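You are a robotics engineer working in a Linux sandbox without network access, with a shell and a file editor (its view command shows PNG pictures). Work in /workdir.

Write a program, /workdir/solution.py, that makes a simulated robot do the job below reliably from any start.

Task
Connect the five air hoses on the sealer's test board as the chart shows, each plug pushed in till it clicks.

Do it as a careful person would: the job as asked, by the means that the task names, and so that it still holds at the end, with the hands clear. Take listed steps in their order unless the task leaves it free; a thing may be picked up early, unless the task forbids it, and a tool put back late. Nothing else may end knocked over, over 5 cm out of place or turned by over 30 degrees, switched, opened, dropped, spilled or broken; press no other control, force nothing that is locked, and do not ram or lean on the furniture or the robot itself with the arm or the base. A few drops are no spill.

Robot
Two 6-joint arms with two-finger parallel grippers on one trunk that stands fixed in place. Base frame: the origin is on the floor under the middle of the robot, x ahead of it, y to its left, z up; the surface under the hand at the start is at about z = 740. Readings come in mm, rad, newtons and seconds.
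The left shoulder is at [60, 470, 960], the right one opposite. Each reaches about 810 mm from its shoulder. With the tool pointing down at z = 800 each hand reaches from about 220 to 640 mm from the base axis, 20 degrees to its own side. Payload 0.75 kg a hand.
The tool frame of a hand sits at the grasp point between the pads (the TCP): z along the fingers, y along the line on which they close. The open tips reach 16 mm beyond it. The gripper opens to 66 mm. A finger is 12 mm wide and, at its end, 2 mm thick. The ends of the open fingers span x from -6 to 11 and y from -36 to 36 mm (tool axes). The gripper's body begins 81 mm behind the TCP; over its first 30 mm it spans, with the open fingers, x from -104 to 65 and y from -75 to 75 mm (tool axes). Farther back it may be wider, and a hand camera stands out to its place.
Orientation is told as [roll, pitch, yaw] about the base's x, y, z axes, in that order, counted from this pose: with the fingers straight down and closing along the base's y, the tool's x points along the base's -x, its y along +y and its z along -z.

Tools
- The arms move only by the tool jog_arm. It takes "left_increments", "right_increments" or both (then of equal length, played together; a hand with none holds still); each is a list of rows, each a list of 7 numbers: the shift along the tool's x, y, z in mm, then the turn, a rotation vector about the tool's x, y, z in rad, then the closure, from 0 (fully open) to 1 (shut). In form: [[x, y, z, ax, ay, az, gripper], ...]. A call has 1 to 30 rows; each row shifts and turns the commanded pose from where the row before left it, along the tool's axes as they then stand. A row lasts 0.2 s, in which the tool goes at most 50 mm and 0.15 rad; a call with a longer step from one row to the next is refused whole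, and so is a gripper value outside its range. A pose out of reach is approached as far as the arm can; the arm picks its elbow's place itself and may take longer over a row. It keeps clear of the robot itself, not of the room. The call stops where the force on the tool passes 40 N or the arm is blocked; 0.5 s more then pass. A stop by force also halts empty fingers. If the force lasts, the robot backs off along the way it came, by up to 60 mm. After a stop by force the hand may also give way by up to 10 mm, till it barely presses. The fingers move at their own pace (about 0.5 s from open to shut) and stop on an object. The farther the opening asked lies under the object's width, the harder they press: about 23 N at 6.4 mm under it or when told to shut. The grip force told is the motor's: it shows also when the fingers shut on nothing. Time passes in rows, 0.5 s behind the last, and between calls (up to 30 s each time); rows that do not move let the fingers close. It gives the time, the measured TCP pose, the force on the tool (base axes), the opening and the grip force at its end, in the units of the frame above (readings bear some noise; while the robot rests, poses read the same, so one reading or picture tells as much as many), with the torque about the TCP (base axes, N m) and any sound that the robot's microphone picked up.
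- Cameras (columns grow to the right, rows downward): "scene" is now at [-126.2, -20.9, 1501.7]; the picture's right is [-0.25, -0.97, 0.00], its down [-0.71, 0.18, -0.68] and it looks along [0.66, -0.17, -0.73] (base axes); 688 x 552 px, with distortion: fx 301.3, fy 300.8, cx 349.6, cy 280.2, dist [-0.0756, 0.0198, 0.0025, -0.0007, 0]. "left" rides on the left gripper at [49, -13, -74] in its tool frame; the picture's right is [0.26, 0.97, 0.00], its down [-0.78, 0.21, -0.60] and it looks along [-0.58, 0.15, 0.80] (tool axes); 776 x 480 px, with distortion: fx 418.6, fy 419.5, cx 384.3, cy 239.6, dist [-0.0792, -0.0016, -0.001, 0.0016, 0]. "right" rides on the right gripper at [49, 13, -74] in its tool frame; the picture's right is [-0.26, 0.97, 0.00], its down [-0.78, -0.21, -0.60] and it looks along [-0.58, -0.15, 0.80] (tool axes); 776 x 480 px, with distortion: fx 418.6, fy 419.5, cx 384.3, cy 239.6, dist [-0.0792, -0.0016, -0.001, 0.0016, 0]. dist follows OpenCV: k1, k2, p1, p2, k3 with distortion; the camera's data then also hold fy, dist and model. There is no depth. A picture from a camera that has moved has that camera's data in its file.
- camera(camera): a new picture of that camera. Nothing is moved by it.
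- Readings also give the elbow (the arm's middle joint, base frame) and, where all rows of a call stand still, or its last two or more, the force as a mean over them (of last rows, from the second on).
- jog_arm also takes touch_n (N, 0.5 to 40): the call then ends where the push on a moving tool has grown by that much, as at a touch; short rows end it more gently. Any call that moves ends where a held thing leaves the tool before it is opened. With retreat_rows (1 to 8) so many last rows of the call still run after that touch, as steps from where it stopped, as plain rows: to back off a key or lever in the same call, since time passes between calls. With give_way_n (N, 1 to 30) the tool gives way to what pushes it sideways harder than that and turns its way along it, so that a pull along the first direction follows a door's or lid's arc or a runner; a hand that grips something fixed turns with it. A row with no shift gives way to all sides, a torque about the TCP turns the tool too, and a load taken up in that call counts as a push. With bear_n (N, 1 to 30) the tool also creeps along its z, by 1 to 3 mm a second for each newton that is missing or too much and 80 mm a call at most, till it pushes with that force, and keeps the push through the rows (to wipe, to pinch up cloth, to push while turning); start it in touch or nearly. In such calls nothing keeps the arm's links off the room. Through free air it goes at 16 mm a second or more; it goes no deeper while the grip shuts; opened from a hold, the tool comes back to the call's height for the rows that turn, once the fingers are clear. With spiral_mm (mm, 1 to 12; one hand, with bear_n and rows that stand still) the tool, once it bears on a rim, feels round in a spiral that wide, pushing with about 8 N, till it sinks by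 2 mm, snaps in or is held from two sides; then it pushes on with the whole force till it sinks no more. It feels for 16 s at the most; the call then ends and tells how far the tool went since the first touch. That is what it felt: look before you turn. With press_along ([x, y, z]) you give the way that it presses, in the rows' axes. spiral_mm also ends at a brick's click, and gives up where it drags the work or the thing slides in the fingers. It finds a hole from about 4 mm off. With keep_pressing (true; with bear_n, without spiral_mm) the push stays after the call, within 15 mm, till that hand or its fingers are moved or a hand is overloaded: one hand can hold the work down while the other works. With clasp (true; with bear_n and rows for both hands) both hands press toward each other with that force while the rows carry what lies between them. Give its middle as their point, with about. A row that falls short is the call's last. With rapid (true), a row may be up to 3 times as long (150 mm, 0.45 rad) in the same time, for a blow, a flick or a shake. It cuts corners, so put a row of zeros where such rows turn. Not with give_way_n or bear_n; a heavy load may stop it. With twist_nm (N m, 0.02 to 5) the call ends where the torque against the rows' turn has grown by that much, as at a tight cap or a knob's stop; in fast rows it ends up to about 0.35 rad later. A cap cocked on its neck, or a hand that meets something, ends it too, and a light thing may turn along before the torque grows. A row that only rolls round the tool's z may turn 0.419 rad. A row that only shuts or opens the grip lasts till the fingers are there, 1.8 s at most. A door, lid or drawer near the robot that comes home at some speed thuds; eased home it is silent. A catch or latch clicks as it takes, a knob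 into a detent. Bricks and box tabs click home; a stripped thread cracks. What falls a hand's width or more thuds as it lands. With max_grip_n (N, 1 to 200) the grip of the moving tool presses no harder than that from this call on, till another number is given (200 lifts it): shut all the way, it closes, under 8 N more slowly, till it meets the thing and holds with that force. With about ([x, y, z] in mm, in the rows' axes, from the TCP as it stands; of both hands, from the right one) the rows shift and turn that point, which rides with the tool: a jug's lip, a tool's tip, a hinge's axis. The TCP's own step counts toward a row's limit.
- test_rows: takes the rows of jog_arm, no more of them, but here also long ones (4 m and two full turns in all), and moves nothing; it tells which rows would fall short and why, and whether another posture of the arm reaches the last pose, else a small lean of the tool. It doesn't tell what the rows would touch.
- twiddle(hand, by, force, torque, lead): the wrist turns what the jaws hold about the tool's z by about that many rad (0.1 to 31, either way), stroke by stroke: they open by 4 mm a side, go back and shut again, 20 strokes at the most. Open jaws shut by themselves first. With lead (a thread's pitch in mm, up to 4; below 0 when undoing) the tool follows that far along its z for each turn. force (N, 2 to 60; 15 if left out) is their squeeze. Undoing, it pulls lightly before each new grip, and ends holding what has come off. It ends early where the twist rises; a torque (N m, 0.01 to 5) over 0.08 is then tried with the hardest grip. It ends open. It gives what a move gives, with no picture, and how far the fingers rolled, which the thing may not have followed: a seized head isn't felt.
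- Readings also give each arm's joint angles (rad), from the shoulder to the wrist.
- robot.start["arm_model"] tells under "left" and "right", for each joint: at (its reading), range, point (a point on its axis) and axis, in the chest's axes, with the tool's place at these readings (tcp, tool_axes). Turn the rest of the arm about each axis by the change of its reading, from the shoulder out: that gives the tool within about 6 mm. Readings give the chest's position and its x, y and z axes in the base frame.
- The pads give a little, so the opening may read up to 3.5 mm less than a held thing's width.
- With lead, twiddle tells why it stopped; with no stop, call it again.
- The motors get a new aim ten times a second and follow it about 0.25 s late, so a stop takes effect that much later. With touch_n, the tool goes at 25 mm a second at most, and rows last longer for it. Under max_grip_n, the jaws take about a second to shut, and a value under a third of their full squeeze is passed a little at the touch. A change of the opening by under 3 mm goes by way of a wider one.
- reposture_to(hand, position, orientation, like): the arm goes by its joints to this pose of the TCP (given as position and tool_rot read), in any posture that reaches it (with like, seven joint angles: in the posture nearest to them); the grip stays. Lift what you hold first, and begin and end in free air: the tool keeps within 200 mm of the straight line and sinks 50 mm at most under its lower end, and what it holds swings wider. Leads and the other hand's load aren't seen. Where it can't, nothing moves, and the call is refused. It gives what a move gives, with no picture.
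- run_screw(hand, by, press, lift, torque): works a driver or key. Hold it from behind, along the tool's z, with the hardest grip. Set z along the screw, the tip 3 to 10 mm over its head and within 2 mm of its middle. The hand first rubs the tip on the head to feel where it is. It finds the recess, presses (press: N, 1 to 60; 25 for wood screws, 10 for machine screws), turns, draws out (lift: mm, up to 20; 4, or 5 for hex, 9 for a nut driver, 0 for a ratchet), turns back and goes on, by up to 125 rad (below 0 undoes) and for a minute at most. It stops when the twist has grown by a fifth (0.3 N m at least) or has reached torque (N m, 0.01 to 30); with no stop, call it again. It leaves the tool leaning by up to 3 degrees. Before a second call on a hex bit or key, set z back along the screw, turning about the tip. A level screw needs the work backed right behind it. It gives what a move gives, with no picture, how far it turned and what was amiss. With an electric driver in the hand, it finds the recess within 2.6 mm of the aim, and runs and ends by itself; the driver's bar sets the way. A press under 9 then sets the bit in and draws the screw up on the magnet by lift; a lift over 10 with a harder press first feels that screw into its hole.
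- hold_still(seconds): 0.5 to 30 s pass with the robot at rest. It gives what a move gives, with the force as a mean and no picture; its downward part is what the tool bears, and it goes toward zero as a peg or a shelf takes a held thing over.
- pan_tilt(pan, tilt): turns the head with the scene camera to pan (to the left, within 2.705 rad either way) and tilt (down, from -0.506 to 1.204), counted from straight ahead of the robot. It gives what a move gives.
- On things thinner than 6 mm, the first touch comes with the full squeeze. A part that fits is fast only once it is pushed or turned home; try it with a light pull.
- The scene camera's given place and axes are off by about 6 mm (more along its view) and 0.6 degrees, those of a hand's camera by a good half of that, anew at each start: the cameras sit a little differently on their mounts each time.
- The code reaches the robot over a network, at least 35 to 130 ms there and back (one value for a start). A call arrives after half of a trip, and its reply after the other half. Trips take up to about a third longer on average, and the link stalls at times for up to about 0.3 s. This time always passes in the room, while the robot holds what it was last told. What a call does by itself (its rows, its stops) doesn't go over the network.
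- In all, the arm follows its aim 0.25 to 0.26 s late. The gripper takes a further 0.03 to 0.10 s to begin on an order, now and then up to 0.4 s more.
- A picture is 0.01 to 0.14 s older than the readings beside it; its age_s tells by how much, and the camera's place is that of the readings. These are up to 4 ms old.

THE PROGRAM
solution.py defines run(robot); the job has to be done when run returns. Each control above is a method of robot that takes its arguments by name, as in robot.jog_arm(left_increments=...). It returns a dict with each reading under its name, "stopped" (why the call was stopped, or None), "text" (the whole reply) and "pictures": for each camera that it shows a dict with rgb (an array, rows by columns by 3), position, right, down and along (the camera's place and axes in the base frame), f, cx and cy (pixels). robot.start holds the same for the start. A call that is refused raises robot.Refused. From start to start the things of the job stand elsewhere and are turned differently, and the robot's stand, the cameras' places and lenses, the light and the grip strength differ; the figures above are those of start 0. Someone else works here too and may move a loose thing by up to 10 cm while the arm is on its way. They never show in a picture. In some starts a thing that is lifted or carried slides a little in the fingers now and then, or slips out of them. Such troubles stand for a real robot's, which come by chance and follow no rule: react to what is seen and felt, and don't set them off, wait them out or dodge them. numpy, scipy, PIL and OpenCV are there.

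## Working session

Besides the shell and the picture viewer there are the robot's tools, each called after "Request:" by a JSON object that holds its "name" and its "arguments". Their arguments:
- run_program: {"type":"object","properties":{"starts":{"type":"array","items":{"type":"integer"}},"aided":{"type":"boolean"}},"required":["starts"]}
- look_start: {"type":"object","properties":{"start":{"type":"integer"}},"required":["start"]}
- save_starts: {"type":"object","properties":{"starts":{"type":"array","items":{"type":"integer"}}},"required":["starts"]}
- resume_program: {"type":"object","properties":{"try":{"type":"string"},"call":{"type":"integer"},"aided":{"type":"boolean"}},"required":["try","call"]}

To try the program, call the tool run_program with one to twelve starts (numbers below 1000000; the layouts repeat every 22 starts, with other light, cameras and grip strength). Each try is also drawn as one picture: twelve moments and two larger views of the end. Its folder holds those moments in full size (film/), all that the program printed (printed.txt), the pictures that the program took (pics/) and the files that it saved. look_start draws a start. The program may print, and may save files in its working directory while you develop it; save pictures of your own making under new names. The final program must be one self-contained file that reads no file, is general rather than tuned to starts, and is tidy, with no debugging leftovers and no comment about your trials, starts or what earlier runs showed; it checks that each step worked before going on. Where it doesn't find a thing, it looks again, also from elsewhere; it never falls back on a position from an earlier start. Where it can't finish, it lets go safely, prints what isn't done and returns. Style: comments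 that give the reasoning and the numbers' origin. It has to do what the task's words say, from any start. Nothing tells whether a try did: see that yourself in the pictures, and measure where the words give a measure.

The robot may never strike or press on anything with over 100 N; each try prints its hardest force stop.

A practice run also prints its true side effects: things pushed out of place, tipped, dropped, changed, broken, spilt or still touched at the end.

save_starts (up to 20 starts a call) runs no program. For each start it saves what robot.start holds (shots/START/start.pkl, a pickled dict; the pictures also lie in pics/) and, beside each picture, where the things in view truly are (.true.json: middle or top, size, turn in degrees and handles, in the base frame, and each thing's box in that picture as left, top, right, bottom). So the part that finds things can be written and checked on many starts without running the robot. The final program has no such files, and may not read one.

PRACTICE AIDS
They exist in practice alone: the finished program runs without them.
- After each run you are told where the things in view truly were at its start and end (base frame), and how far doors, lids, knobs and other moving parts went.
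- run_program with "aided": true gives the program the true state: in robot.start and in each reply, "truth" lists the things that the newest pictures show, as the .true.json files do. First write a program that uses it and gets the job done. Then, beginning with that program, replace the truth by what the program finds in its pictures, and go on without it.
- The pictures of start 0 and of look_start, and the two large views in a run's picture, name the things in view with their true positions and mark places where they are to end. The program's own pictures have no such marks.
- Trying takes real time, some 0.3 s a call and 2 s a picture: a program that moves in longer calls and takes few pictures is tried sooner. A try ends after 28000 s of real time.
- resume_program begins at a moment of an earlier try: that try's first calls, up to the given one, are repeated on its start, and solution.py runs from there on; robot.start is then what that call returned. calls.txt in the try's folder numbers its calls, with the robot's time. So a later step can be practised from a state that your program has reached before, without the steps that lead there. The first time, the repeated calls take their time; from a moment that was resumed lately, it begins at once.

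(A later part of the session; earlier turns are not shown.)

```bash
cd /workdir; cat dev/src/f_bench.py dev/src/h_planning.py
```

```text
# ---------------------------------------------------------------------------
# Keeping clear: the hand is a cloud of points, and what it may hit are boxes.
# ---------------------------------------------------------------------------

FAR = 5000
TABLE_Z = 740.0
TABLE_FRONT, TABLE_SIDE = -300, 620   # the table's edges, in the board frame
# The chart leans back from just behind the plate; it may stand anywhere along it.
CHART_STEPS = [((x, -FAR, 0), (FAR, FAR, z)) for x, z in ((112, 50), (132, 110), (160, 280))]
BOARD_FITTINGS = [((32, 6, 44), (74, 48, 57)),          # the gauge
                  ((-20, -92, 8), (4, 54, 37)),         # the solenoids
                  ((20, 260, 8), (36, 300, 32)), ((20, -300, 8), (36, -260, 32))]   # piston rods
# The robot's platform and its arms' feet, in the base frame, as test_rows shows them.
ROBOT_BODY = np.array([((-FAR, -FAR, -FAR), (175, FAR, 833)),
                       ((-FAR, 370, 0), (150, 570, 990)), ((-FAR, -570, 0), (150, -370, 990))])

# Cuts through a finger (z, its two sides in x, its inside and back in y) and the
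# boxes of rail, camera, motor and the block beside it, in the tool frame.
FINGER_CUTS = np.array([[-75, -20, 22, 6, 26], [-48, -23, 28, 5, 26], [-34, -18, 22, 4, 22],
                        [-15, -11, 15, 3, 18], [16, -1.9, 8.1, 0, 2]])
HAND_BOXES = [((-35, -75, -103), (33, 75, -75)), ((33, -24, -92), (65, 24, -70)),
              ((-45, -30, -230), (35, 30, -103)), ((-108, -25, -145), (-55, 25, -95))]
FOREARM_RADIUS = 35


def box_surface(low, high, spacing=14):
    lines = [np.linspace(a, b, int((b - a) / spacing) + 2) for a, b in zip(low, high)]
    points = np.array(list(itertools.product(*lines)))
    return points[np.any((points == low) | (points == high), 1)]


def finger_surface():
    levels = np.r_[16, 12, np.arange(7, -76, -8)]
    back, front, inner, outer = (np.interp(levels, FINGER_CUTS[:, 0], c) for c in FINGER_CUTS.T[1:])
    return np.concatenate([np.c_[x, y, levels]
                           for x in (back, (back + front) / 2, front) for y in (inner, outer)])


HAND_BODY = np.concatenate([box_surface(*box) for box in HAND_BOXES])
FINGER_SURFACE = finger_surface()


def fingers_at(opening):
    return np.concatenate([on_finger(FINGER_SURFACE, sign, opening) for sign in (1, -1)])


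def gaps(points, boxes):
    """For each point, how far it is at least from the nearest box; below 0 inside."""
    points, boxes = points.T.astype(np.float32)[:, None], boxes.T.astype(np.float32)[..., None]
    return np.maximum(boxes[:, 0] - points, points - boxes[:, 1]).max(0).min(0)


class Bench:
    """The table with the board, and the plugs that are seated in it."""

    def __init__(self, board):
        self.board, self.to_board = board, inverse(board)
        self.seated = set()
        boxes = [((-FAR, -FAR, -FAR), (FAR, FAR, 0)), PLATE, *CHART_STEPS, *BOARD_FITTINGS]
        boxes += [block[:2] for block in BLOCKS.values()]
        boxes += [(np.add(mouth, (-9, -9, -8)), np.add(mouth, (9, 9, 0))) for mouth in SOCKETS.values()]
        self.solid = np.array(boxes, float)
        self.with_hoses = self.solid

    def add_plug(self, socket):
        self.seated.add(socket)
        plug = np.add(SOCKETS[socket], [[(-7, -7, 0), (7, 7, SLEEVE_HALF - PLUG_TAIL)]])
        self.solid = np.concatenate([self.solid, plug])
        # A hose rises some 30 mm from its plug before it bends over.
        self.with_hoses = np.concatenate([self.with_hoses, plug + [(0, 0, 0), (0, 0, 30)]])

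    def mouth(self, socket):
        return apply(self.board, SOCKETS[socket])

    def seated_along(self, eye, place):
        """Whether the line of sight to a place meets a seated plug."""
        return any(norm(np.cross(self.mouth(socket) + SLEEVE_HALF * EZ - eye, unit(place - eye))) < 14
                   for socket in self.seated)

    def gaps(self, points, hoses=False):
        return gaps(apply(self.to_board, points), self.with_hoses if hoses else self.solid)

    def room(self, arm, joints, opening, hold=None, hoses=False):
        """How much room the arm has to spare in this posture.

        The fingertips may go right up to things; the rest keeps up to 7 mm off,
        as an error of a degree or two in the hand's lean moves it that much."""
        tool, (told, pivots, _) = arm.tool_at(joints), chain(arm.side, joints)
        points = np.concatenate([fingers_at(opening), HAND_BODY])
        margin = np.minimum(7, 0.1 * (16 - points[:, 2]) - 2)
        if hold is not None:
            points = np.concatenate([points, apply(hold, np.outer([0, 12, PLUG_TIP], EZ))])
            margin = np.r_[margin, SLEEVE_RADIUS, SLEEVE_RADIUS, 0]
        stand = arm.errors[8:11]
        forearm = np.linspace(pivots[2], tool[:3, 3] - HAND * tool[:3, 2], 8)
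        # The robot shuns its own body by its readings, and truly meets it by the calibration.
        nearest = np.min([self.gaps(apply(tool, points), hoses),
                          gaps(apply(tool, points) - stand, ROBOT_BODY),
                          gaps(apply(told, points), ROBOT_BODY)], 0)
        return min((nearest - margin).min(), self.gaps(forearm).min() - FOREARM_RADIUS)

    def route(self, arm, goal, vias=(), tether=None):
        """A clear path of joint angles to the goal, or None.

        It goes by way of one of the places in `vias`, the earlier ones preferred, or else directly."""
        opening = max(arm.opening, arm.jaws)
        first, last = arm.tool[:3, 3], arm.tool_at(goal)[:3, 3]
        needed = min(2, *(self.room(arm, q, opening, arm.hold) - 3 for q in (arm.joints, goal)))
        ways = [(first, via, last) for via in vias] + [(first, last)]
        best, lowest = None, np.inf
        for ahead, (rank, way), rise, unbend in itertools.product(
                (0, 350), enumerate(ways), (0, 35, 70, 120, 180), (0, 1)):
            if ahead + 400 * rank + rise >= lowest:
                continue
            corners = np.array([first, *way, last])
            corners[1:-1, 0] = np.maximum(corners[1:-1, 0], ahead)   # a detour round the arm's foot
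            corners[1:-1, 2] = max(first[2], last[2]) + rise
            if arm.hold is not None and abs(first[2] - last[2]) > 125:   # a hose is lifted or laid out
                corners[1, 2], corners[2:-1, 2] = first[2] + rise, last[2] + rise
            path = path_along(arm, corners, goal, unbend)
            cost = ahead + 400 * rank + rise + 20 * np.abs(np.diff([arm.joints, *path], axis=0)).sum()
            if tether:
                cost += hose_strain(tether, np.array([arm.tool_at(joints) for joints in path]))
            for joints in path:
                if cost >= lowest or (room := self.room(arm, joints, opening, arm.hold)) < needed:
                    break
                cost += (40 * max(0, 10 - room)
                         + 2 * max(0, 25 - self.room(arm, joints, opening, arm.hold, hoses=True)))
            else:
                if cost < lowest:
                    best, lowest = path, cost
        return best


# A hose whose other plug is seated: where it is fixed, and how far from there the hand may go.
Tether = namedtuple("Tether", "anchor reach")


def hose_strain(tether, tools):
    """The cost of taking a hose's end through these tool poses.

    Going too far pulls the plug from the fingers.  If the anchor passes under the hand from
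    one side to the other, the hose winds round the fingers and gets between plug and socket."""
    to_anchor, sideways = tether.anchor - tools[:, :3, 3], tools[:, :3, 1]
    bearing = np.unwrap(np.arctan2(np.sum(to_anchor * sideways, 1),
                                   np.sum(to_anchor * np.cross(sideways, EZ), 1)))
    return 5 * np.maximum(norm(to_anchor) - tether.reach, 0).sum() + 2000 * (abs(bearing[-1]) > np.pi)


def path_along(arm, corners, goal, unbend):
    """Joint angles that take the TCP up, across and down through these corners.

    The wrist's joints turn evenly on the way across, so no singular posture makes
    them spin, and the three big joints keep the TCP on its line.  With `unbend`
    the wrist straightens meanwhile, and the hand swings less widely."""
    legs = norm(np.diff(corners, axis=0)) + 1e-3
    across = np.r_[0, 0, np.cumsum(legs[1:-1]) / legs[1:-1].sum(), 1]
    turn = goal - arm.joints
    sweep = np.abs(turn[3:]).max() + unbend * abs(goal[4] + arm.joints[4])
    joints, path = arm.joints.copy(), []
    for k, leg in enumerate(legs):
        count = int(np.ceil(max(leg / 35, sweep * (across[k + 1] - across[k]) / 0.13) - 0.05))
        for part in np.linspace(0, 1, count + 1)[1:]:
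            share = across[k] + part * (across[k + 1] - across[k])
            joints[3:] = (arm.joints + share * turn)[3:]
            joints[4] *= 1 - unbend * np.sin(np.pi * share)
            for _ in range(3):
                place = arm.tool_at(joints)[:3, 3]
                rows = jacobian(arm.side, joints + arm.errors[:6], place)[3:, :3]
                miss = corners[k] + part * (corners[k + 1] - corners[k]) - place
                change = np.linalg.solve(rows.T @ rows + 900 * np.eye(3), rows.T @ miss)
                joints[:3] = np.clip(joints[:3] + np.clip(change, -0.1, 0.1),
                                     JOINT_LOW[:3], JOINT_HIGH[:3])
            path.append(joints.copy())
    return path + list(np.linspace(joints, goal, 2 + int(np.abs(goal - joints).max() / 0.06))[1:])


# ---------------------------------------------------------------------------
# Choosing where to look from, how to grasp, and from which side to insert.
#
# A lying plug is grasped aslant, its tip toward the hand's camera.  The same
# grasp then holds it upright, with the hand sloping down toward the socket and
# the camera low enough to see both the tip and the socket's mouth.
# ---------------------------------------------------------------------------

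GRASP_OPENING = 24.0   # 5 mm of play at each side of the sleeve, yet narrow among other hoses
LOOK_OPENING = 40.0    # wide enough to see a plug between the fingers from the hovering hand
TOWARD_CAMERA = unit([0.5, 0, -0.87])   # backing off this way keeps a plug in the picture
HOVER = 70.0
# The angles between fingers and plug, with what each costs.  The flattest leaves the
# gripper's body 35 mm over the table.  Those over 78 degrees, and the one with the tail
# toward the camera, only serve to fetch a plug that lies awkwardly.
BEST_SLANT = 57 * DEG
SLANTS = {BEST_SLANT: 0.0, 65 * DEG: 0.3, 73 * DEG: 0.9, 90 * DEG: 0.3, 108 * DEG: 1.0, -90 * DEG: 1.0}
INSERTING_SLANTS = 32 * DEG, 78 * DEG
LEANS = np.array([0, 10, -10, 20, -20, 28, -28]) * DEG   # about the plug's axis
# Where along the plug the fingers shut, from what opening, and at what cost: beside
# a block there may only be room for narrow jaws, or at the ferrule or the stem.
PINCHES = ((-2, GRASP_OPENING, 0.0), (-2, 18, 1.5), (-21, 14, 3.0), (21, 11, 4.0))
FULL_BITE, FIRM_BITE, SHALLOW_BITE = 6.5, 4.5, 3.7   # how far the fingertips pass the plug's axis
MOST_SPIN = 3.6   # rad; spinning the hand farther would wind the hose round the fingers

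Grasp = namedtuple("Grasp", "plug slant lean along opening arm joints cost", defaults=(None, None, 0))
Entry = namedtuple("Entry", "cost heading joints")


def facing(heading, pitch):
    """Tool axes: the fingers tipped forward from straight down, toward a heading."""
    return about(2, heading) @ about(1, -pitch) @ DOWN


def backed(tool, distance):
    return tool @ pose(None, distance * TOWARD_CAMERA)


def awkwardness(joints):
    """A nearly straight wrist or elbow makes small moves of the tool inexact."""
    return (5 * max(0, 0.4 - abs(joints[4])) + 4 * max(0, 0.8 - joints[2])
            + 0.05 * (abs(joints[3]) + abs(joints[5])))


def turning_cost(start, goal):
    turn = goal - start
    return np.inf if abs(turn[3] + turn[5]) > MOST_SPIN else 0.15 * np.abs(turn[3:]).sum()


def nearby_posture(arm, tool, joints):
    """The posture for this pose that a short straight move from `joints` gives, or None."""
    reached = arm.straight(tool, joints)[-1]
    miss = step_between(arm.tool_at(reached), tool)
    return reached if norm(miss[3:]) < 3 and norm(miss[:3]) < 5 * DEG else None


def viewpoint(bench, arm, target, distance, pitch, heading=None):
    """A posture, near the given pitch and heading, from which the camera sees the target."""
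    sight = apply(arm.mount(), distance * unit([0, -0.33, 1]))   # just above the fingertips
    options = []
    for turn, tip in itertools.product(np.arange(-180, 180, 15) * DEG, np.arange(-50, 50, 10) * DEG):
        axes = facing(turn, tip)
        for joints in arm.postures(pose(axes, target - axes @ sight)):
            off_wish = 3 * abs(tip - pitch) + (0.3 * abs(turn) if heading is None
                                               else 2 * abs(wrap(turn - heading)))
            options.append((off_wish + 0.3 * (awkwardness(joints) + norm(joints - arm.joints)), joints))
    for _, joints in sorted(options, key=lambda option: option[0]):
        if bench.room(arm, joints, FULL_OPENING, hoses=True) > 30:
            return joints
    raise Mishap("no viewpoint is within reach")


def planned_hold(slant, along=0):
    """The plug's pose in the tool frame, with the fingertips' lower corner at full bite.

    Its x axis points to the side of the hand."""
    depth = (FULL_BITE - 5 * abs(np.cos(slant))) / abs(np.sin(slant))
    axes = about(1, slant) @ about(2, np.pi * (slant < 0))
    return pose(axes, FINGER_TIP.mean(0) - depth * EZ - along * axes[:, 2])


def slant_of(hold):
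    return np.arctan2(hold[0, 2], hold[2, 2])


def along_of(hold):
    """Where along a held plug the pads are."""
    return apply(inverse(hold), planned_hold(BEST_SLANT)[:3, 3])[2]


def grasp_pose(bench, grasp, shallow=False):
    """The tool's pose on a lying plug, and the bite that the ground leaves it."""
    leaning = grasp.plug @ pose(about(2, grasp.lean))
    tool = leaning @ inverse(planned_hold(grasp.slant, grasp.along))
    tips = np.concatenate([on_finger(FINGER_TIP, sign, grasp.opening + 2) for sign in (1, -1)])
    depth = SHALLOW_BITE if shallow else max(SLEEVE_RADIUS, bench.gaps(grasp.plug[None, :3, 3])[0])
    short = max(0, grasp.plug[2, 3] - depth - apply(tool, tips)[:, 2].min()) / leaning[2, 0]
    return shifted(tool, short * leaning[:3, 0]), FULL_BITE - short


def hover_posture(bench, grasp):
    """The posture from which this grasp begins, or None if the hand has no room for it."""
    arm, tool = grasp.arm, grasp_pose(bench, grasp)[0]
    joints = arm.polish(grasp.joints, tool)
    for distance in (0, 25, HOVER):
        joints = nearby_posture(arm, backed(tool, distance), joints)
        opening = LOOK_OPENING if distance == HOVER else grasp.opening
        if joints is None or bench.room(arm, joints, opening) < 0:
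            return None
    return joints


def over_mouth(mouth, heading, hold, height, before=0.0):
    """The tool's pose with the held plug upright and its tip this high over a mouth."""
    ahead = about(2, heading)[:, 0]
    plug = pose(axes_from(-EZ, -ahead), mouth - before * ahead + (height + PLUG_TIP) * EZ)
    return plug @ inverse(hold)


def entries(bench, arm, hold, mouth):
    """The headings with which a plug in this hold can be inserted, and the postures before it."""
    found = []
    for heading in np.arange(-90, 91, 10) * DEG:
        home = over_mouth(mouth, heading, hold, -SEAT_DEPTH)
        for joints in arm.postures(home):
            joints = arm.polish(joints, home)
            if bench.room(arm, joints, GRASP_OPENING) < 1:
                continue
            before = nearby_posture(arm, over_mouth(mouth, heading, hold, 24, 25), joints)
            if before is not None and bench.room(arm, before, GRASP_OPENING, hold) > 1:
                cramped = max(0, 12 - bench.room(arm, joints, GRASP_OPENING, hoses=True))
                found.append(Entry(awkwardness(joints) + abs(heading) + 0.1 * cramped, heading, before))
    return found


def best_entry(options, joints):
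    """The cheapest entry that can follow a posture, or None."""
    options = [entry._replace(cost=entry.cost + turning_cost(joints, entry.joints)) for entry in options]
    return min((entry for entry in options if entry.cost < np.inf),
               key=lambda entry: entry.cost, default=None)


class Planner:
    """Plans the way of a plug into one socket."""

    REGRIP, PASS = 2.5, 3.0   # the costs of shifting the grip, and of laying the plug down

    def __init__(self, bench, arms, socket, tether, favoured):
        """`favoured` are the sides whose arms may insert the plug without causing more work later."""
        self.bench, self.arms, self.tether = bench, arms, tether
        self.later = {arm: self.PASS * (arm.side not in favoured) for arm in arms}
        self.entries = {(arm, slant): entries(bench, arm, planned_hold(slant), bench.mouth(socket))
                        for arm in arms for slant in SLANTS if 0 < slant < INSERTING_SLANTS[1]}
        self.ease = {arm: min((entry.cost for entry in self.entries[arm, BEST_SLANT]), default=np.inf)
                     + self.later[arm] for arm in arms}
        self.inserter = min(arms, key=self.ease.get)
        if self.ease[self.inserter] == np.inf:
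            raise Mishap(f"neither hand has room at {socket}")
        self.tried = []   # grasps that have come to nothing

    def tried_at(self, plug):
        return [grasp for grasp in self.tried if norm(grasp.plug[:3, 3] - plug[:3, 3]) < 20]

    def sequel(self, grasp, bite):
        """What it costs to get from a grasp into the socket."""
        entry = best_entry(self.entries.get((grasp.arm, grasp.slant), []), grasp.joints)
        if entry and bite > FIRM_BITE and abs(grasp.along) < SLEEVE_HALF:
            return entry.cost + self.later[grasp.arm]
        return self.REGRIP + min(self.ease[grasp.arm] if grasp.slant > 0 else np.inf,
                                 self.PASS + self.ease[self.inserter])

    def grasp(self, plug):
        """The best grasp of a lying plug, or None."""
        options = []
        for slant, lean, (along, opening, cost) in itertools.product(SLANTS, LEANS, PINCHES):
            tool, bite = grasp_pose(self.bench, Grasp(plug, slant, lean, along, opening))
            cost += SLANTS[slant] + 6 * abs(lean) + sum(old.slant == slant for old in self.tried_at(plug))
            reached = [Grasp(plug, slant, lean, along, opening, arm, joints)
                       for arm in self.arms if bite > 0 for joints in arm.postures(tool)]
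            options += [grasp._replace(cost=cost + awkwardness(grasp.joints) + self.sequel(grasp, bite))
                        for grasp in reached]
        return next((grasp for grasp in sorted(options, key=lambda grasp: grasp.cost)
                     if hover_posture(self.bench, grasp) is not None), None)

    def resting_places(self, arm, taker, other_end, hose_gaps):
        """Poses for the held plug on bare table, within easy reach of `taker`; the best first.

        The plug should point away from the hose's other end, with little slack between,
        or the hose springs it round."""
        places = apply(self.bench.board, list(itertools.product(
            range(TABLE_FRONT + 55, PLATE[0][0] - 40, 12), range(-480, 481, 20), [SLEEVE_RADIUS])))
        away = (places - other_end)[:, :2]
        costs = (np.maximum(32 - hose_gaps(places), 0) / 4 + norm(places - arm.tool[:3, 3]) / 500
                 + np.abs(norm((places - SHOULDERS[taker.side])[:, :2]) - 420) / 120
                 + np.maximum(190 - norm(away), 0) / 80
                 + np.maximum(280 - places[:, 0], 0) / 20)   # nearer, the robot's platform is in the way
        spots = [(cost + turn ** 2, place, np.arctan2(way[1], way[0]) + turn)
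                 for cost, place, way in zip(costs, places, away) for turn in np.arange(-60, 61, 20) * DEG
                 if not self.tether or norm(way) < self.tether.reach]
        return (lying(place, heading) for _, place, heading in sorted(spots, key=lambda spot: spot[0]))

    def setting_down(self, arm, other_end, hose_gaps, regrip):
        """The tool's pose to set the held plug on the table and the posture over it, or None.

        With `regrip` the hand must have room there to tip over to the best slant."""
        slant = slant_of(arm.hold)
        slant = np.sign(slant) * np.clip(abs(slant), BEST_SLANT, max(SLANTS))
        hold = pose(planned_hold(slant)[:3, :3], arm.hold[:3, 3])
        for plug in self.resting_places(arm, arm if regrip else self.inserter, other_end, hose_gaps):
            tool = plug @ inverse(hold)
            for joints in arm.postures(tool):
                if turning_cost(arm.joints, joints) + awkwardness(joints) > 2:
                    continue
                lowest = np.r_[fingers_at(GRASP_OPENING), apply(arm.hold, [PLUG_TIP * EZ])]
                tool = shifted(tool, max(0, 0.5 - self.bench.gaps(apply(tool, lowest)).min()) * EZ)
                joints = arm.polish(joints, tool)
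                above = nearby_posture(arm, shifted(tool, 35 * EZ), joints)
                if (above is not None and self.bench.room(arm, joints, GRASP_OPENING) > 0
                        and (not regrip or self.can_regrip(arm, plug, joints))):
                    return tool, above
        return None

    def can_regrip(self, arm, plug, joints):
        """Whether the hand can tip to the best slant and a little more, lift the plug and insert it."""
        tool = plug @ inverse(planned_hold(BEST_SLANT - 4 * DEG))
        for distance in (0, 35):
            joints = nearby_posture(arm, backed(tool, distance), joints)
            if joints is None or awkwardness(joints) > 0.6 or self.bench.room(arm, joints, GRASP_OPENING) < 0:
                return False
        return best_entry(self.entries[arm, BEST_SLANT], joints) is not None
```

```bash
cd /workdir; cat dev/src/b_edges.py dev/src/c_shapes.py
```

```text
# ---------------------------------------------------------------------------
# Fitting a known shape to the edges in a picture.  Glare whites out whole
# faces, so shapes are found by their many edges and not by patches of colour.
# ---------------------------------------------------------------------------

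# How the colour (red, green, blue) inside an edge differs from that outside.
BRIGHTER = np.array([1, 1, 1]) / 3
DARKER = -BRIGHTER
BLUER = np.array([-0.8, -0.2, 1.0])
REDDER = np.array([1.0, -0.5, -0.5])
GREENER = np.array([-0.7, 1.0, -0.3])
YELLOWER = np.array([0.6, 0.4, -1.0])
ANY_CHANGE = np.zeros(3)

# One point on an edge: `round` is the radius of a rounded edge or of a
# cylinder about `at`, `slack` how far the true edge may lie from the model's.
EDGE = np.dtype([("at", float, 3), ("along", float, 3), ("out", float, 3),
                 ("tint", float, 3), ("round", float), ("slack", float)])


def edge_points(at, along, out, tint, rounding=0.0, slack=0.1):
    points = np.zeros(len(at), EDGE)
    for key, value in zip(EDGE.names, (at, along, out, tint, rounding, slack)):
        points[key] = value
    return points


def line_edge(a, b, out, tint, spacing, rounding=0.0, slack=0.1):
    a, b = np.asarray(a, float), np.asarray(b, float)
    count = max(2, int(norm(b - a) / spacing))
    shares = (np.arange(count) + 0.7) / (count + 0.4)
    return edge_points(a + shares[:, None] * (b - a), unit(b - a), out, tint, rounding, slack)


def rectangle_edge(middle, half_u, half_v, tint, spacing, slack=0.1):
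    middle = np.asarray(middle, float)
    return np.concatenate([
        line_edge(middle + u - v, middle + u + v, unit(u), tint, spacing, slack=slack)
        for u, v in ((half_u, half_v), (-half_u, half_v), (half_v, half_u), (-half_v, half_u))])


def circle_edge(middle, radius, tint, count, slack=0.1):
    """A circle about the z axis."""
    angles = (np.arange(count) + 0.5) * 2 * np.pi / count
    out = np.column_stack([np.cos(angles), np.sin(angles), 0 * angles])
    return edge_points(middle + radius * out, np.cross(EZ, out), out, tint, slack=slack)


def cylinder_sides(foot, top, radius, eye, tint, spacing, slack=0.1):
    across = unit(np.cross(np.subtract(top, foot), eye - foot))
    return np.concatenate([line_edge(foot, top, sign * across, tint, spacing, radius, slack)
                           for sign in (1, -1)])


def cylinder_outline(foot, height, radius, eye, tint, count):
    """The outline of an upright cylinder as the eye sees it."""
    foot = np.asarray(foot, float)
    top = foot + height * EZ
    parts = [cylinder_sides(foot, top, radius, eye, tint, 2 * np.pi * radius / count)]
    for middle, cap in ((foot, -EZ), (top, EZ)):
        rim = circle_edge(middle, radius, tint, count)
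        to_eye = eye - rim["at"]
        rim = rim[(to_eye @ cap > 0) != (np.sum(to_eye * rim["out"], 1) > 0)]
        rim["out"] += cap
        parts.append(rim)
    return np.concatenate(parts)


def box_outline(low, high, eye, tint, spacing, rounding, slack):
    """The edges of a box that part a face turned to the eye from one turned away."""
    ends = np.array([np.add(low, rounding), np.subtract(high, rounding)])
    parts = [np.zeros(0, EDGE)]
    for k, first, second in itertools.product(range(3), (0, 1), (0, 1)):
        i, j = (k + 1) % 3, (k + 2) % 3
        a, b, out = ends[0].copy(), ends[1].copy(), np.zeros(3)
        a[i] = b[i] = ends[first, i]
        a[j] = b[j] = ends[second, j]
        out[i], out[j] = 2 * first - 1, 2 * second - 1
        if ((eye - a)[i] * out[i] > 0) != ((eye - a)[j] * out[j] > 0):
            parts.append(line_edge(a, b, out, tint, spacing, rounding, slack))
    return np.concatenate(parts)


def hidden_by_box(points, eye, low, high):
    """Which points the box hides from the eye (slab test)."""
    way = eye - points
    way = np.where(np.abs(way) < 1e-9, 1e-9, way)
    a, b = (low - points) / way, (high - points) / way
    enter, leave = np.minimum(a, b).max(1), np.maximum(a, b).min(1)
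    return (leave > np.maximum(enter, 0)) & (enter < 1)


class View:
    """A picture with its lens; `frame` is the camera's pose in the base frame."""

    def __init__(self, picture):
        self.rgb = cv2.GaussianBlur(np.asarray(picture["rgb"], np.float32), (0, 0), 0.7)
        self.height, self.width = self.rgb.shape[:2]
        self.focal = np.array([picture["f"], picture.get("fy", picture["f"])], float)
        self.centre = np.array([picture["cx"], picture["cy"]], float)
        self.dist = np.array(picture.get("dist", np.zeros(5)), float)
        self.frame = pose(axes_from(picture["along"], picture["right"]), picture["position"])
        self.open = np.ones((self.height, self.width), np.uint8)   # 0 where a finger is

    def pixels(self, points):
        """Pixels of points given in the camera's frame (OpenCV's lens model)."""
        x, y = np.moveaxis(points[..., :2] / np.maximum(points[..., 2:], 1.0), -1, 0)
        k1, k2, p1, p2, k3 = self.dist
        r2 = np.minimum(x * x + y * y, 3.0)   # the polynomial folds back far outside
        gain = 1 + r2 * (k1 + r2 * (k2 + r2 * k3))
        near = r2 < 3.0
        u = x * gain + near * (2 * p1 * x * y + p2 * (r2 + 2 * x * x))
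        v = y * gain + near * (p1 * (r2 + 2 * y * y) + 2 * p2 * x * y)
        return np.stack([u, v], -1) * self.focal + self.centre

    def project(self, points):
        return self.pixels(apply(inverse(self.frame), points))

    def rays(self, pixels):
        lens = np.array([[self.focal[0], 0, self.centre[0]],
                         [0, self.focal[1], self.centre[1]], [0, 0, 1]])
        flat = cv2.undistortPoints(np.array(pixels, float).reshape(-1, 1, 2), lens, self.dist)
        return unit(np.c_[flat[:, 0], np.ones(len(flat))]) @ self.frame[:3, :3].T

    def on_level(self, pixels, z):
        rays, eye = self.rays(pixels), self.frame[:3, 3]
        return eye + rays * ((z - eye[2]) / rays[:, 2:])

    def shows(self, pixels):
        """Which pixels lie in the picture and not behind a finger."""
        u, v = np.moveaxis(np.rint(np.clip(pixels, -1e5, 1e5)).astype(int), -1, 0)
        inside = (u >= 2) & (u < self.width - 2) & (v >= 2) & (v < self.height - 2)
        return inside & (self.open[np.where(inside, v, 0), np.where(inside, u, 0)] > 0)

    def colours(self, pixels):
        grid = np.clip(pixels, -1e4, 1e4).astype(np.float32)
        rows = grid.reshape(len(grid), -1, 2)
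        found = cv2.remap(self.rgb, rows, None, cv2.INTER_LINEAR, borderMode=cv2.BORDER_REPLICATE)
        return found.reshape(grid.shape[:-1] + (3,))


class Fit:
    """Fits a shape's pose in the camera's frame, from a guess and its covariance.

    `shape(eye)` gives the edges seen from a place in the shape's frame.  The
    covariance is that of a nudge of the frame `pivot`, which carries the shape.
    After run(): `frame`, its covariance `cov`, `support` (edge points found
    where they should be) and `share` (their part of all that could be seen).
    """

    def __init__(self, view, shape, guess, cov, pivot=None):
        self.view, self.shape, self.prior = view, shape, cov
        self.pivot = guess if pivot is None else pivot
        self.offset = inverse(self.pivot) @ guess
        self.frame, self.cov, self.step = guess, cov, np.zeros(6)
        self.support = self.share = 0.0
        self.score = -np.inf

    def _frame(self, step):
        return self.pivot @ nudge(step) @ self.offset

    def _layout(self, step, margin):
        """The edges near the picture, their pixels, outward normals and Jacobian."""
        frame, view = self._frame(step), self.view
        eye = inverse(frame)[:3, 3]
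        edges = self.shape(eye)
        side = unit(np.cross(edges["along"], edges["at"] - eye))
        side *= np.where(np.sum(side * edges["out"], 1) < 0, -1, 1)[:, None]
        at = edges["at"] + side * edges["round"][:, None]
        seen = apply(frame, at)
        pixels = view.pixels(seen)
        size = np.array([view.width, view.height])
        keep = (seen[:, 2] > 30) & np.all(np.abs(pixels - size / 2) < size / 2 + margin, 1)
        edges, at, side, pixels = edges[keep], at[keep], side[keep], pixels[keep]
        along = unit(view.pixels(apply(frame, at + 0.05 * edges["along"])) - pixels)
        normals = along[:, ::-1] * [1, -1]
        outward = view.pixels(apply(frame, at + 0.05 * side)) - pixels
        normals *= np.where(np.sum(normals * outward, 1) < 0, -1, 1)[:, None]
        jacobian = np.stack([view.pixels(apply(self._frame(step + change), at)) - pixels
                             for change in 1e-4 * np.eye(6)], -1) / 1e-4
        slack = np.hypot(0.4, edges["slack"] * view.focal[0] / seen[keep, 2])
        return edges, pixels, normals, jacobian, slack

    def _candidates(self, count):
        """Coarse-to-fine beam search over the poses that the covariance allows."""
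        edges, pixels, normals, jacobian, _ = self._layout(np.zeros(6), 40)
        if len(edges) < 8:
            return []
        # Axes of the search: a step of 1 along one moves the edges by 1 px (rms).
        root = np.linalg.cholesky(self.prior)
        motion = jacobian.reshape(-1, 6) @ root
        variance, directions = np.linalg.eigh(motion.T @ motion / len(edges))
        sigma = np.sqrt(np.maximum(variance, 1e-9))
        basis = root @ directions / sigma
        stride = 2.0
        while np.prod(2 * np.rint(2.8 * sigma / stride) + 1) > 9000:
            stride *= 1.2
        beam = np.array(list(itertools.product(
            *[stride * np.arange(-n, n + 1) for n in np.rint(2.8 * sigma / stride)])))
        while True:
            some = thinned(pixels, normals, max(4.0, stride))
            moves = (jacobian[some] @ basis).astype(np.float32)
            score = self._blurred_score(edges[some], pixels[some], normals[some],
                                        moves, beam, stride)
            score -= 0.25 * np.sum((beam / sigma) ** 2, 1)
            if stride <= 2.0:
                return best_apart(beam, score, 5.0, count) @ basis.T
            beam = best_apart(beam, score, 1.2 * stride, 14)
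            stride = max(2.0, stride / 1.8)
            around = [s for s in itertools.product(*[(-1, 0, 1) if 3 * s > stride else (0,)
                                                     for s in sigma])
                      if np.count_nonzero(s) <= 3]
            beam = (beam[:, None] + stride * np.array(around)).reshape(-1, 6)

    def _blurred_score(self, edges, pixels, normals, moves, beam, stride):
        view, blur = self.view, 0.6 * stride
        weight = cv2.GaussianBlur(view.open.astype(np.float32), (0, 0), blur)[..., None]
        soft = cv2.GaussianBlur(view.rgb * view.open[..., None], (0, 0), blur) / (weight + 1e-4)
        score = np.zeros(len(beam))
        for tint in np.unique(edges["tint"], axis=0):
            own = np.all(edges["tint"] == tint, 1)
            plane = soft @ (tint if tint.any() else BRIGHTER).astype(np.float32)
            # Slope times 2.5 * blur is the height of the step in grey levels.
            slopes = [np.pad(cv2.Sobel(plane, cv2.CV_32F, dx, 1 - dx) * view.open, 1).ravel()
                      * (2.5 * blur / 8) for dx in (1, 0)]
            at = pixels[own].astype(np.float32)[..., None] + moves[own] @ beam.T.astype(np.float32)
            index = (np.clip(at[:, 1] + 1.5, 0, view.height + 1).astype(np.int32) * (view.width + 2)
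                     + np.clip(at[:, 0] + 1.5, 0, view.width + 1).astype(np.int32))
            way = normals[own].astype(np.float32)
            drop = -(slopes[0][index] * way[:, :1] + slopes[1][index] * way[:, 1:])
            strength = drop / (np.abs(drop) + 20)
            score += (np.maximum(strength, 0.4 * strength) if tint.any()
                      else 0.6 * np.abs(strength)).sum(0)
        return score

    def _measure(self, edges, pixels, normals, reach):
        """For each edge point: the offset to the picture's edge, and trust in it."""
        offsets = np.arange(-reach - 2, reach + 3)
        ends = pixels[:, None] + normals[:, None] * offsets[:, None]
        along = normals[:, None, ::-1] * [1, -1]
        profile = sum(self.view.colours(ends + k * along) for k in (-1.2, 0, 1.2)) / 3
        change = profile[:, :-2] - profile[:, 2:]
        drop = np.where(edges["tint"].any(1)[:, None],
                        np.einsum("nsc,nc->ns", change, edges["tint"]), norm(change) / 1.7)
        before, here, after = drop[:, :-2], drop[:, 1:-1], drop[:, 2:]
        offsets, shown = offsets[2:-2], self.view.shows(ends[:, 2:-2])
        trust = (here >= before) * (here > after) * (here > 3) * shown * here / (np.abs(here) + 6)
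        best = np.argmax(trust * np.exp(-0.5 * (offsets / reach) ** 2), 1)
        pick = np.arange(len(best)), best
        bend = np.maximum(2 * here[pick] - before[pick] - after[pick], 1e-6)
        between = np.clip(0.5 * (after[pick] - before[pick]) / bend, -0.5, 0.5)
        return offsets[best] + between, trust[pick], shown[:, reach]

    def _refine(self, step):
        """Robust Gauss-Newton from this step; keeps the result if it is the best so far."""
        stiffness = np.linalg.inv(self.prior)
        for reach in (5, 3, 2):
            edges, pixels, normals, jacobian, slack = self._layout(step, 0)
            if len(edges) < 8:
                return
            offset, trust, shown = self._measure(edges, pixels, normals, reach)
            rows = np.einsum("nu,nuk->nk", normals, jacobian)
            change = np.zeros(6)
            for width in (reach, 0.6 * reach, 0.4 * reach, 0.3 * reach):
                miss = offset - rows @ change
                weight = trust / slack ** 2 / (1 + (miss / (width + slack)) ** 2) ** 2
                # Neighbouring points share their errors: each counts a quarter.
                normal = 0.25 * (rows.T * weight) @ rows + stiffness
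                change = np.linalg.solve(normal, 0.25 * (rows.T * weight) @ offset
                                         - stiffness @ step)
            step = step + change
        agree = trust * np.exp(-0.5 * ((offset - rows @ change) / (1.5 * slack)) ** 2)
        score = agree.sum() - 0.15 * shown.sum() - 0.5 * step @ stiffness @ step
        if score > self.score:
            self.score, self.step, self.frame = score, step, self._frame(step)
            self.cov = np.linalg.inv(normal)
            self.support, self.share = agree.sum(), agree.sum() / max(shown.sum(), 1)
            self.edges, self.agree = edges[shown], agree[shown]

    def run(self, tries=3):
        for step in self._candidates(tries):
            self._refine(step)
        return self


def thinned(pixels, normals, cell):
    """Indices of about one edge point per cell and direction, 450 at the most."""
    quadrant = np.rint(np.arctan2(normals[:, 1], normals[:, 0]) * 2 / np.pi) % 4
    index = np.unique(np.c_[np.floor(pixels / cell), quadrant], axis=0, return_index=True)[1]
    return index[np.linspace(0, len(index) - 1, min(len(index), 450)).astype(int)]


def best_apart(points, score, distance, count):
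    """The best-scoring points that lie at least this far from each other."""
    kept, score = [], score.astype(float)
    while len(kept) < count and np.isfinite(score.max()):
        kept.append(points[np.argmax(score)])
        score[norm(points - kept[-1]) < distance] = -np.inf
    return np.array(kept)


# ---------------------------------------------------------------------------
# The things, measured by photogrammetry from the hand cameras.
# Board frame: origin on the table under the board's middle, x away from the
# robot, y to the left, z up.
# ---------------------------------------------------------------------------

PLATE = ((-97, -344, 0), (106.5, 344, 8))
BLOCKS = {  # low corner, high corner, colour against the plate
    "valve bank": ((-74.7, -104.8, 8), (-19.5, 104.8, 38), BRIGHTER),
    "regulator": ((25.5, -55, 8), (80.3, 55, 44), BRIGHTER),
    "kicker": ((0.3, 150.2, 8), (55.4, 259.8, 44), BLUER),
    "gate": ((0.3, -259.8, 8), (55.4, -150.2, 44), BRIGHTER),
    "kicker paddle": ((-42, 300, 11), (43.5, 308.2, 40.6), REDDER),
    "gate paddle": ((-7, -308.2, 11), (62.7, -300, 40.6), REDDER),
}
SOCKETS = {  # the middle of each mouth
    "valve A": (-37, 80, 46), "valve B": (-37, 40, 46), "valve P": (-37, 0, 46),
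    "valve C": (-37, -40, 46), "valve D": (-37, -80, 46), "regulator OUT": (63, -30, 52),
    "kicker UP": (38, 180, 52), "kicker DOWN": (38, 230, 52),
    "gate OPEN": (38, -180, 52), "gate SHUT": (38, -230, 52),
}
COLLAR_RADIUS, COLLAR_HEIGHT, MOUTH_RADIUS, SOCKET_HEIGHT = 6.9, 3.7, 3.95, 8.0
LABEL_AHEAD, LABEL_HALF = 25.0, (9.1, 10.05, 21.1)
GAUGE, GAUGE_RADIUS = np.array([53.0, 27, 55.9]), 19.1


def board_edges(eye):
    parts = [box_outline(*PLATE, eye, DARKER, 12, 1.0, 1.0),
             circle_edge(GAUGE, GAUGE_RADIUS, BRIGHTER, 32, 0.2)]
    for low, high, tint in BLOCKS.values():
        parts.append(box_outline(low, high, eye, tint, 6, 2.0, 0.6))
    for name, mouth in SOCKETS.items():
        mouth = np.array(mouth, float)
        half_width = LABEL_HALF[1 if name.startswith("valve") else 2]
        parts += [cylinder_outline(mouth - COLLAR_HEIGHT * EZ, COLLAR_HEIGHT, COLLAR_RADIUS,
                                   eye, BLUER, 24),
                  circle_edge(mouth, MOUTH_RADIUS, -BLUER, 12),
                  rectangle_edge(mouth - [LABEL_AHEAD, 0, SOCKET_HEIGHT], LABEL_HALF[0] * EX,
                                 half_width * EY, BRIGHTER, 3.9)]
    edges = np.concatenate(parts)
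    for low, high, _ in BLOCKS.values():
        edges = edges[~hidden_by_box(edges["at"], eye, np.add(low, 2.2), np.subtract(high, 2.2))]
    return edges


# Plug frame: origin in the sleeve's middle, z toward the steel stem's tip.
SLEEVE_RADIUS, SLEEVE_HALF = 7.0, 12.0
STEM_RADIUS, PLUG_TIP, PLUG_TAIL, HOSE_RADIUS = 2.9, 24.0, -22.0, 2.0
FERRULE = 4.9, 3.5   # the radii of the steel cone between sleeve and hose
PLUG_PROFILE = np.array([(-30.1, 0), (-30, HOSE_RADIUS), (-22.1, HOSE_RADIUS), (PLUG_TAIL, FERRULE[1]),
                         (-12.1, FERRULE[0]), (-SLEEVE_HALF, SLEEVE_RADIUS), (SLEEVE_HALF, SLEEVE_RADIUS),
                         (12.1, STEM_RADIUS), (22.5, STEM_RADIUS), (PLUG_TIP, 0)])
SEAT_DEPTH = PLUG_TIP - SLEEVE_HALF   # a plug is home when its sleeve meets the collar
TINTS = {"black": DARKER, "blue": BLUER, "red": REDDER, "yellow": YELLOWER, "green": GREENER}


def plug_edges(colour, steel_tint, eye):
    across = unit(np.cross(EZ, eye))
    # The stem ends in a half ball.
    angles = np.linspace(-1.3, 1.3, 8)[:, None]
    out = np.cos(angles) * unit(np.cross(eye, across)) + np.sin(angles) * across
    neck = (PLUG_TIP - STEM_RADIUS) * EZ
    parts = [cylinder_sides(12.5 * EZ, neck, STEM_RADIUS, eye, steel_tint, 1.0, 0.2),
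             edge_points(neck + STEM_RADIUS * out, unit(np.cross(out, eye)), out, steel_tint, slack=0.3),
             cylinder_sides(-23 * EZ, -29 * EZ, HOSE_RADIUS, eye, TINTS[colour], 1.0, 0.4)]
    parts += [line_edge(sign * FERRULE[0] * across - 12.5 * EZ, sign * FERRULE[1] * across + PLUG_TAIL * EZ,
                        sign * across, steel_tint, 1.0, slack=0.2) for sign in (1, -1)]
    # Of a circle where the steel ends, the half is seen that lies outermost in the picture.
    for z, radius, way in ((PLUG_TAIL, FERRULE[1], -1), (-SLEEVE_HALF, FERRULE[0], 1),
                           (SLEEVE_HALF, STEM_RADIUS, -1)):
        rim = circle_edge(z * EZ, radius, steel_tint if z == PLUG_TAIL else -TINTS[colour],
                          int(5 * radius), 0.2)
        rim = rim[(rim["out"] @ eye > 0) != (way * (eye[2] - z) > 0)]
        rim["out"] += way * EZ
        parts.append(rim)
    # Its bevels and the sheen along its sides make the sleeve look a little smaller.
    half, radius = SLEEVE_HALF - 0.25, SLEEVE_RADIUS - (0.3 if colour == "black" else 0.13)
    edges = np.concatenate(parts + [cylinder_outline(-half * EZ, 2 * half, radius, eye, TINTS[colour], 40)])
    # Drop what the plug itself hides.
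    rays = ((edges["at"] + edges["out"] * edges["round"][:, None])[:, None]
            + np.outer(np.arange(1.5, 25, 1.5), unit(eye)))
    return edges[np.all(norm(rays[..., :2]) > np.interp(rays[..., 2], *PLUG_PROFILE.T) - 0.5, 1)]


# Fingers, in the tool frame, for the finger on the +y side with the jaws shut.
FINGER_TIP = np.array([[8.7, 0, 16], [-1.5, 0, 16]])
FINGER_BACK = np.array([[10.2, 0, 12.4], [13.2, 18.6, -15]])
FINGER_INSIDE = np.array([[8.7, 0, 16], [17.6, 2.8, -15]])
FINGER_FRONT = np.array([[-1.5, 0, 16], [-17.8, 4.3, -30]])
FINGER_HULL = np.array([[8.1, 0, 16], [-1.9, 0, 16], [8.1, 2, 16], [-1.9, 2, 16],
                        [28, 5, -48], [-23, 5, -48], [22, 22, -34], [-18, 22, -34],
                        [28, 26, -48], [-23, 26, -48], [22, 6, -75], [-20, 6, -75],
                        [22, 26, -75], [-20, 26, -75]])


def on_finger(points, sign, opening):
    return (points + opening / 2 * EY) * [1, sign, 1]


def finger_edges(opening, eye):
    """The camera sits off the middle: it sees the far finger's inside, the near one's back."""
    parts = []
    for sign in (1, -1):
        upper = FINGER_BACK if sign * eye[1] > 0 else FINGER_INSIDE
        for ends, out, spacing in ((FINGER_TIP, (0, -1, 1), 1.0), (upper, (1, 0, 1), 1.5),
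                                   (FINGER_FRONT, (-1, -1, 0), 2.0)):
            parts.append(line_edge(*on_finger(ends, sign, opening), np.multiply(out, [1, sign, 1]),
                                   DARKER, spacing))
    return np.concatenate(parts)


def mask_fingers(view, mount, opening):
    """Marks what the fingers hide; `mount` is the camera's pose in the tool frame."""
    pairs = np.array(list(itertools.combinations(FINGER_HULL, 2)))
    filled = np.concatenate([pairs[:, 0] * s + pairs[:, 1] * (1 - s) for s in np.linspace(0, 1, 7)])
    for sign in (1, -1):
        seen = apply(inverse(mount), on_finger(filled, sign, opening))
        seen = seen[norm(seen[:, :2]) < 1.7 * seen[:, 2]]
        hull = cv2.convexHull(np.rint(view.pixels(seen)).astype(np.int32))
        cv2.fillConvexPoly(view.open, hull, 0)
        cv2.polylines(view.open, [hull], True, 0, 7)
```

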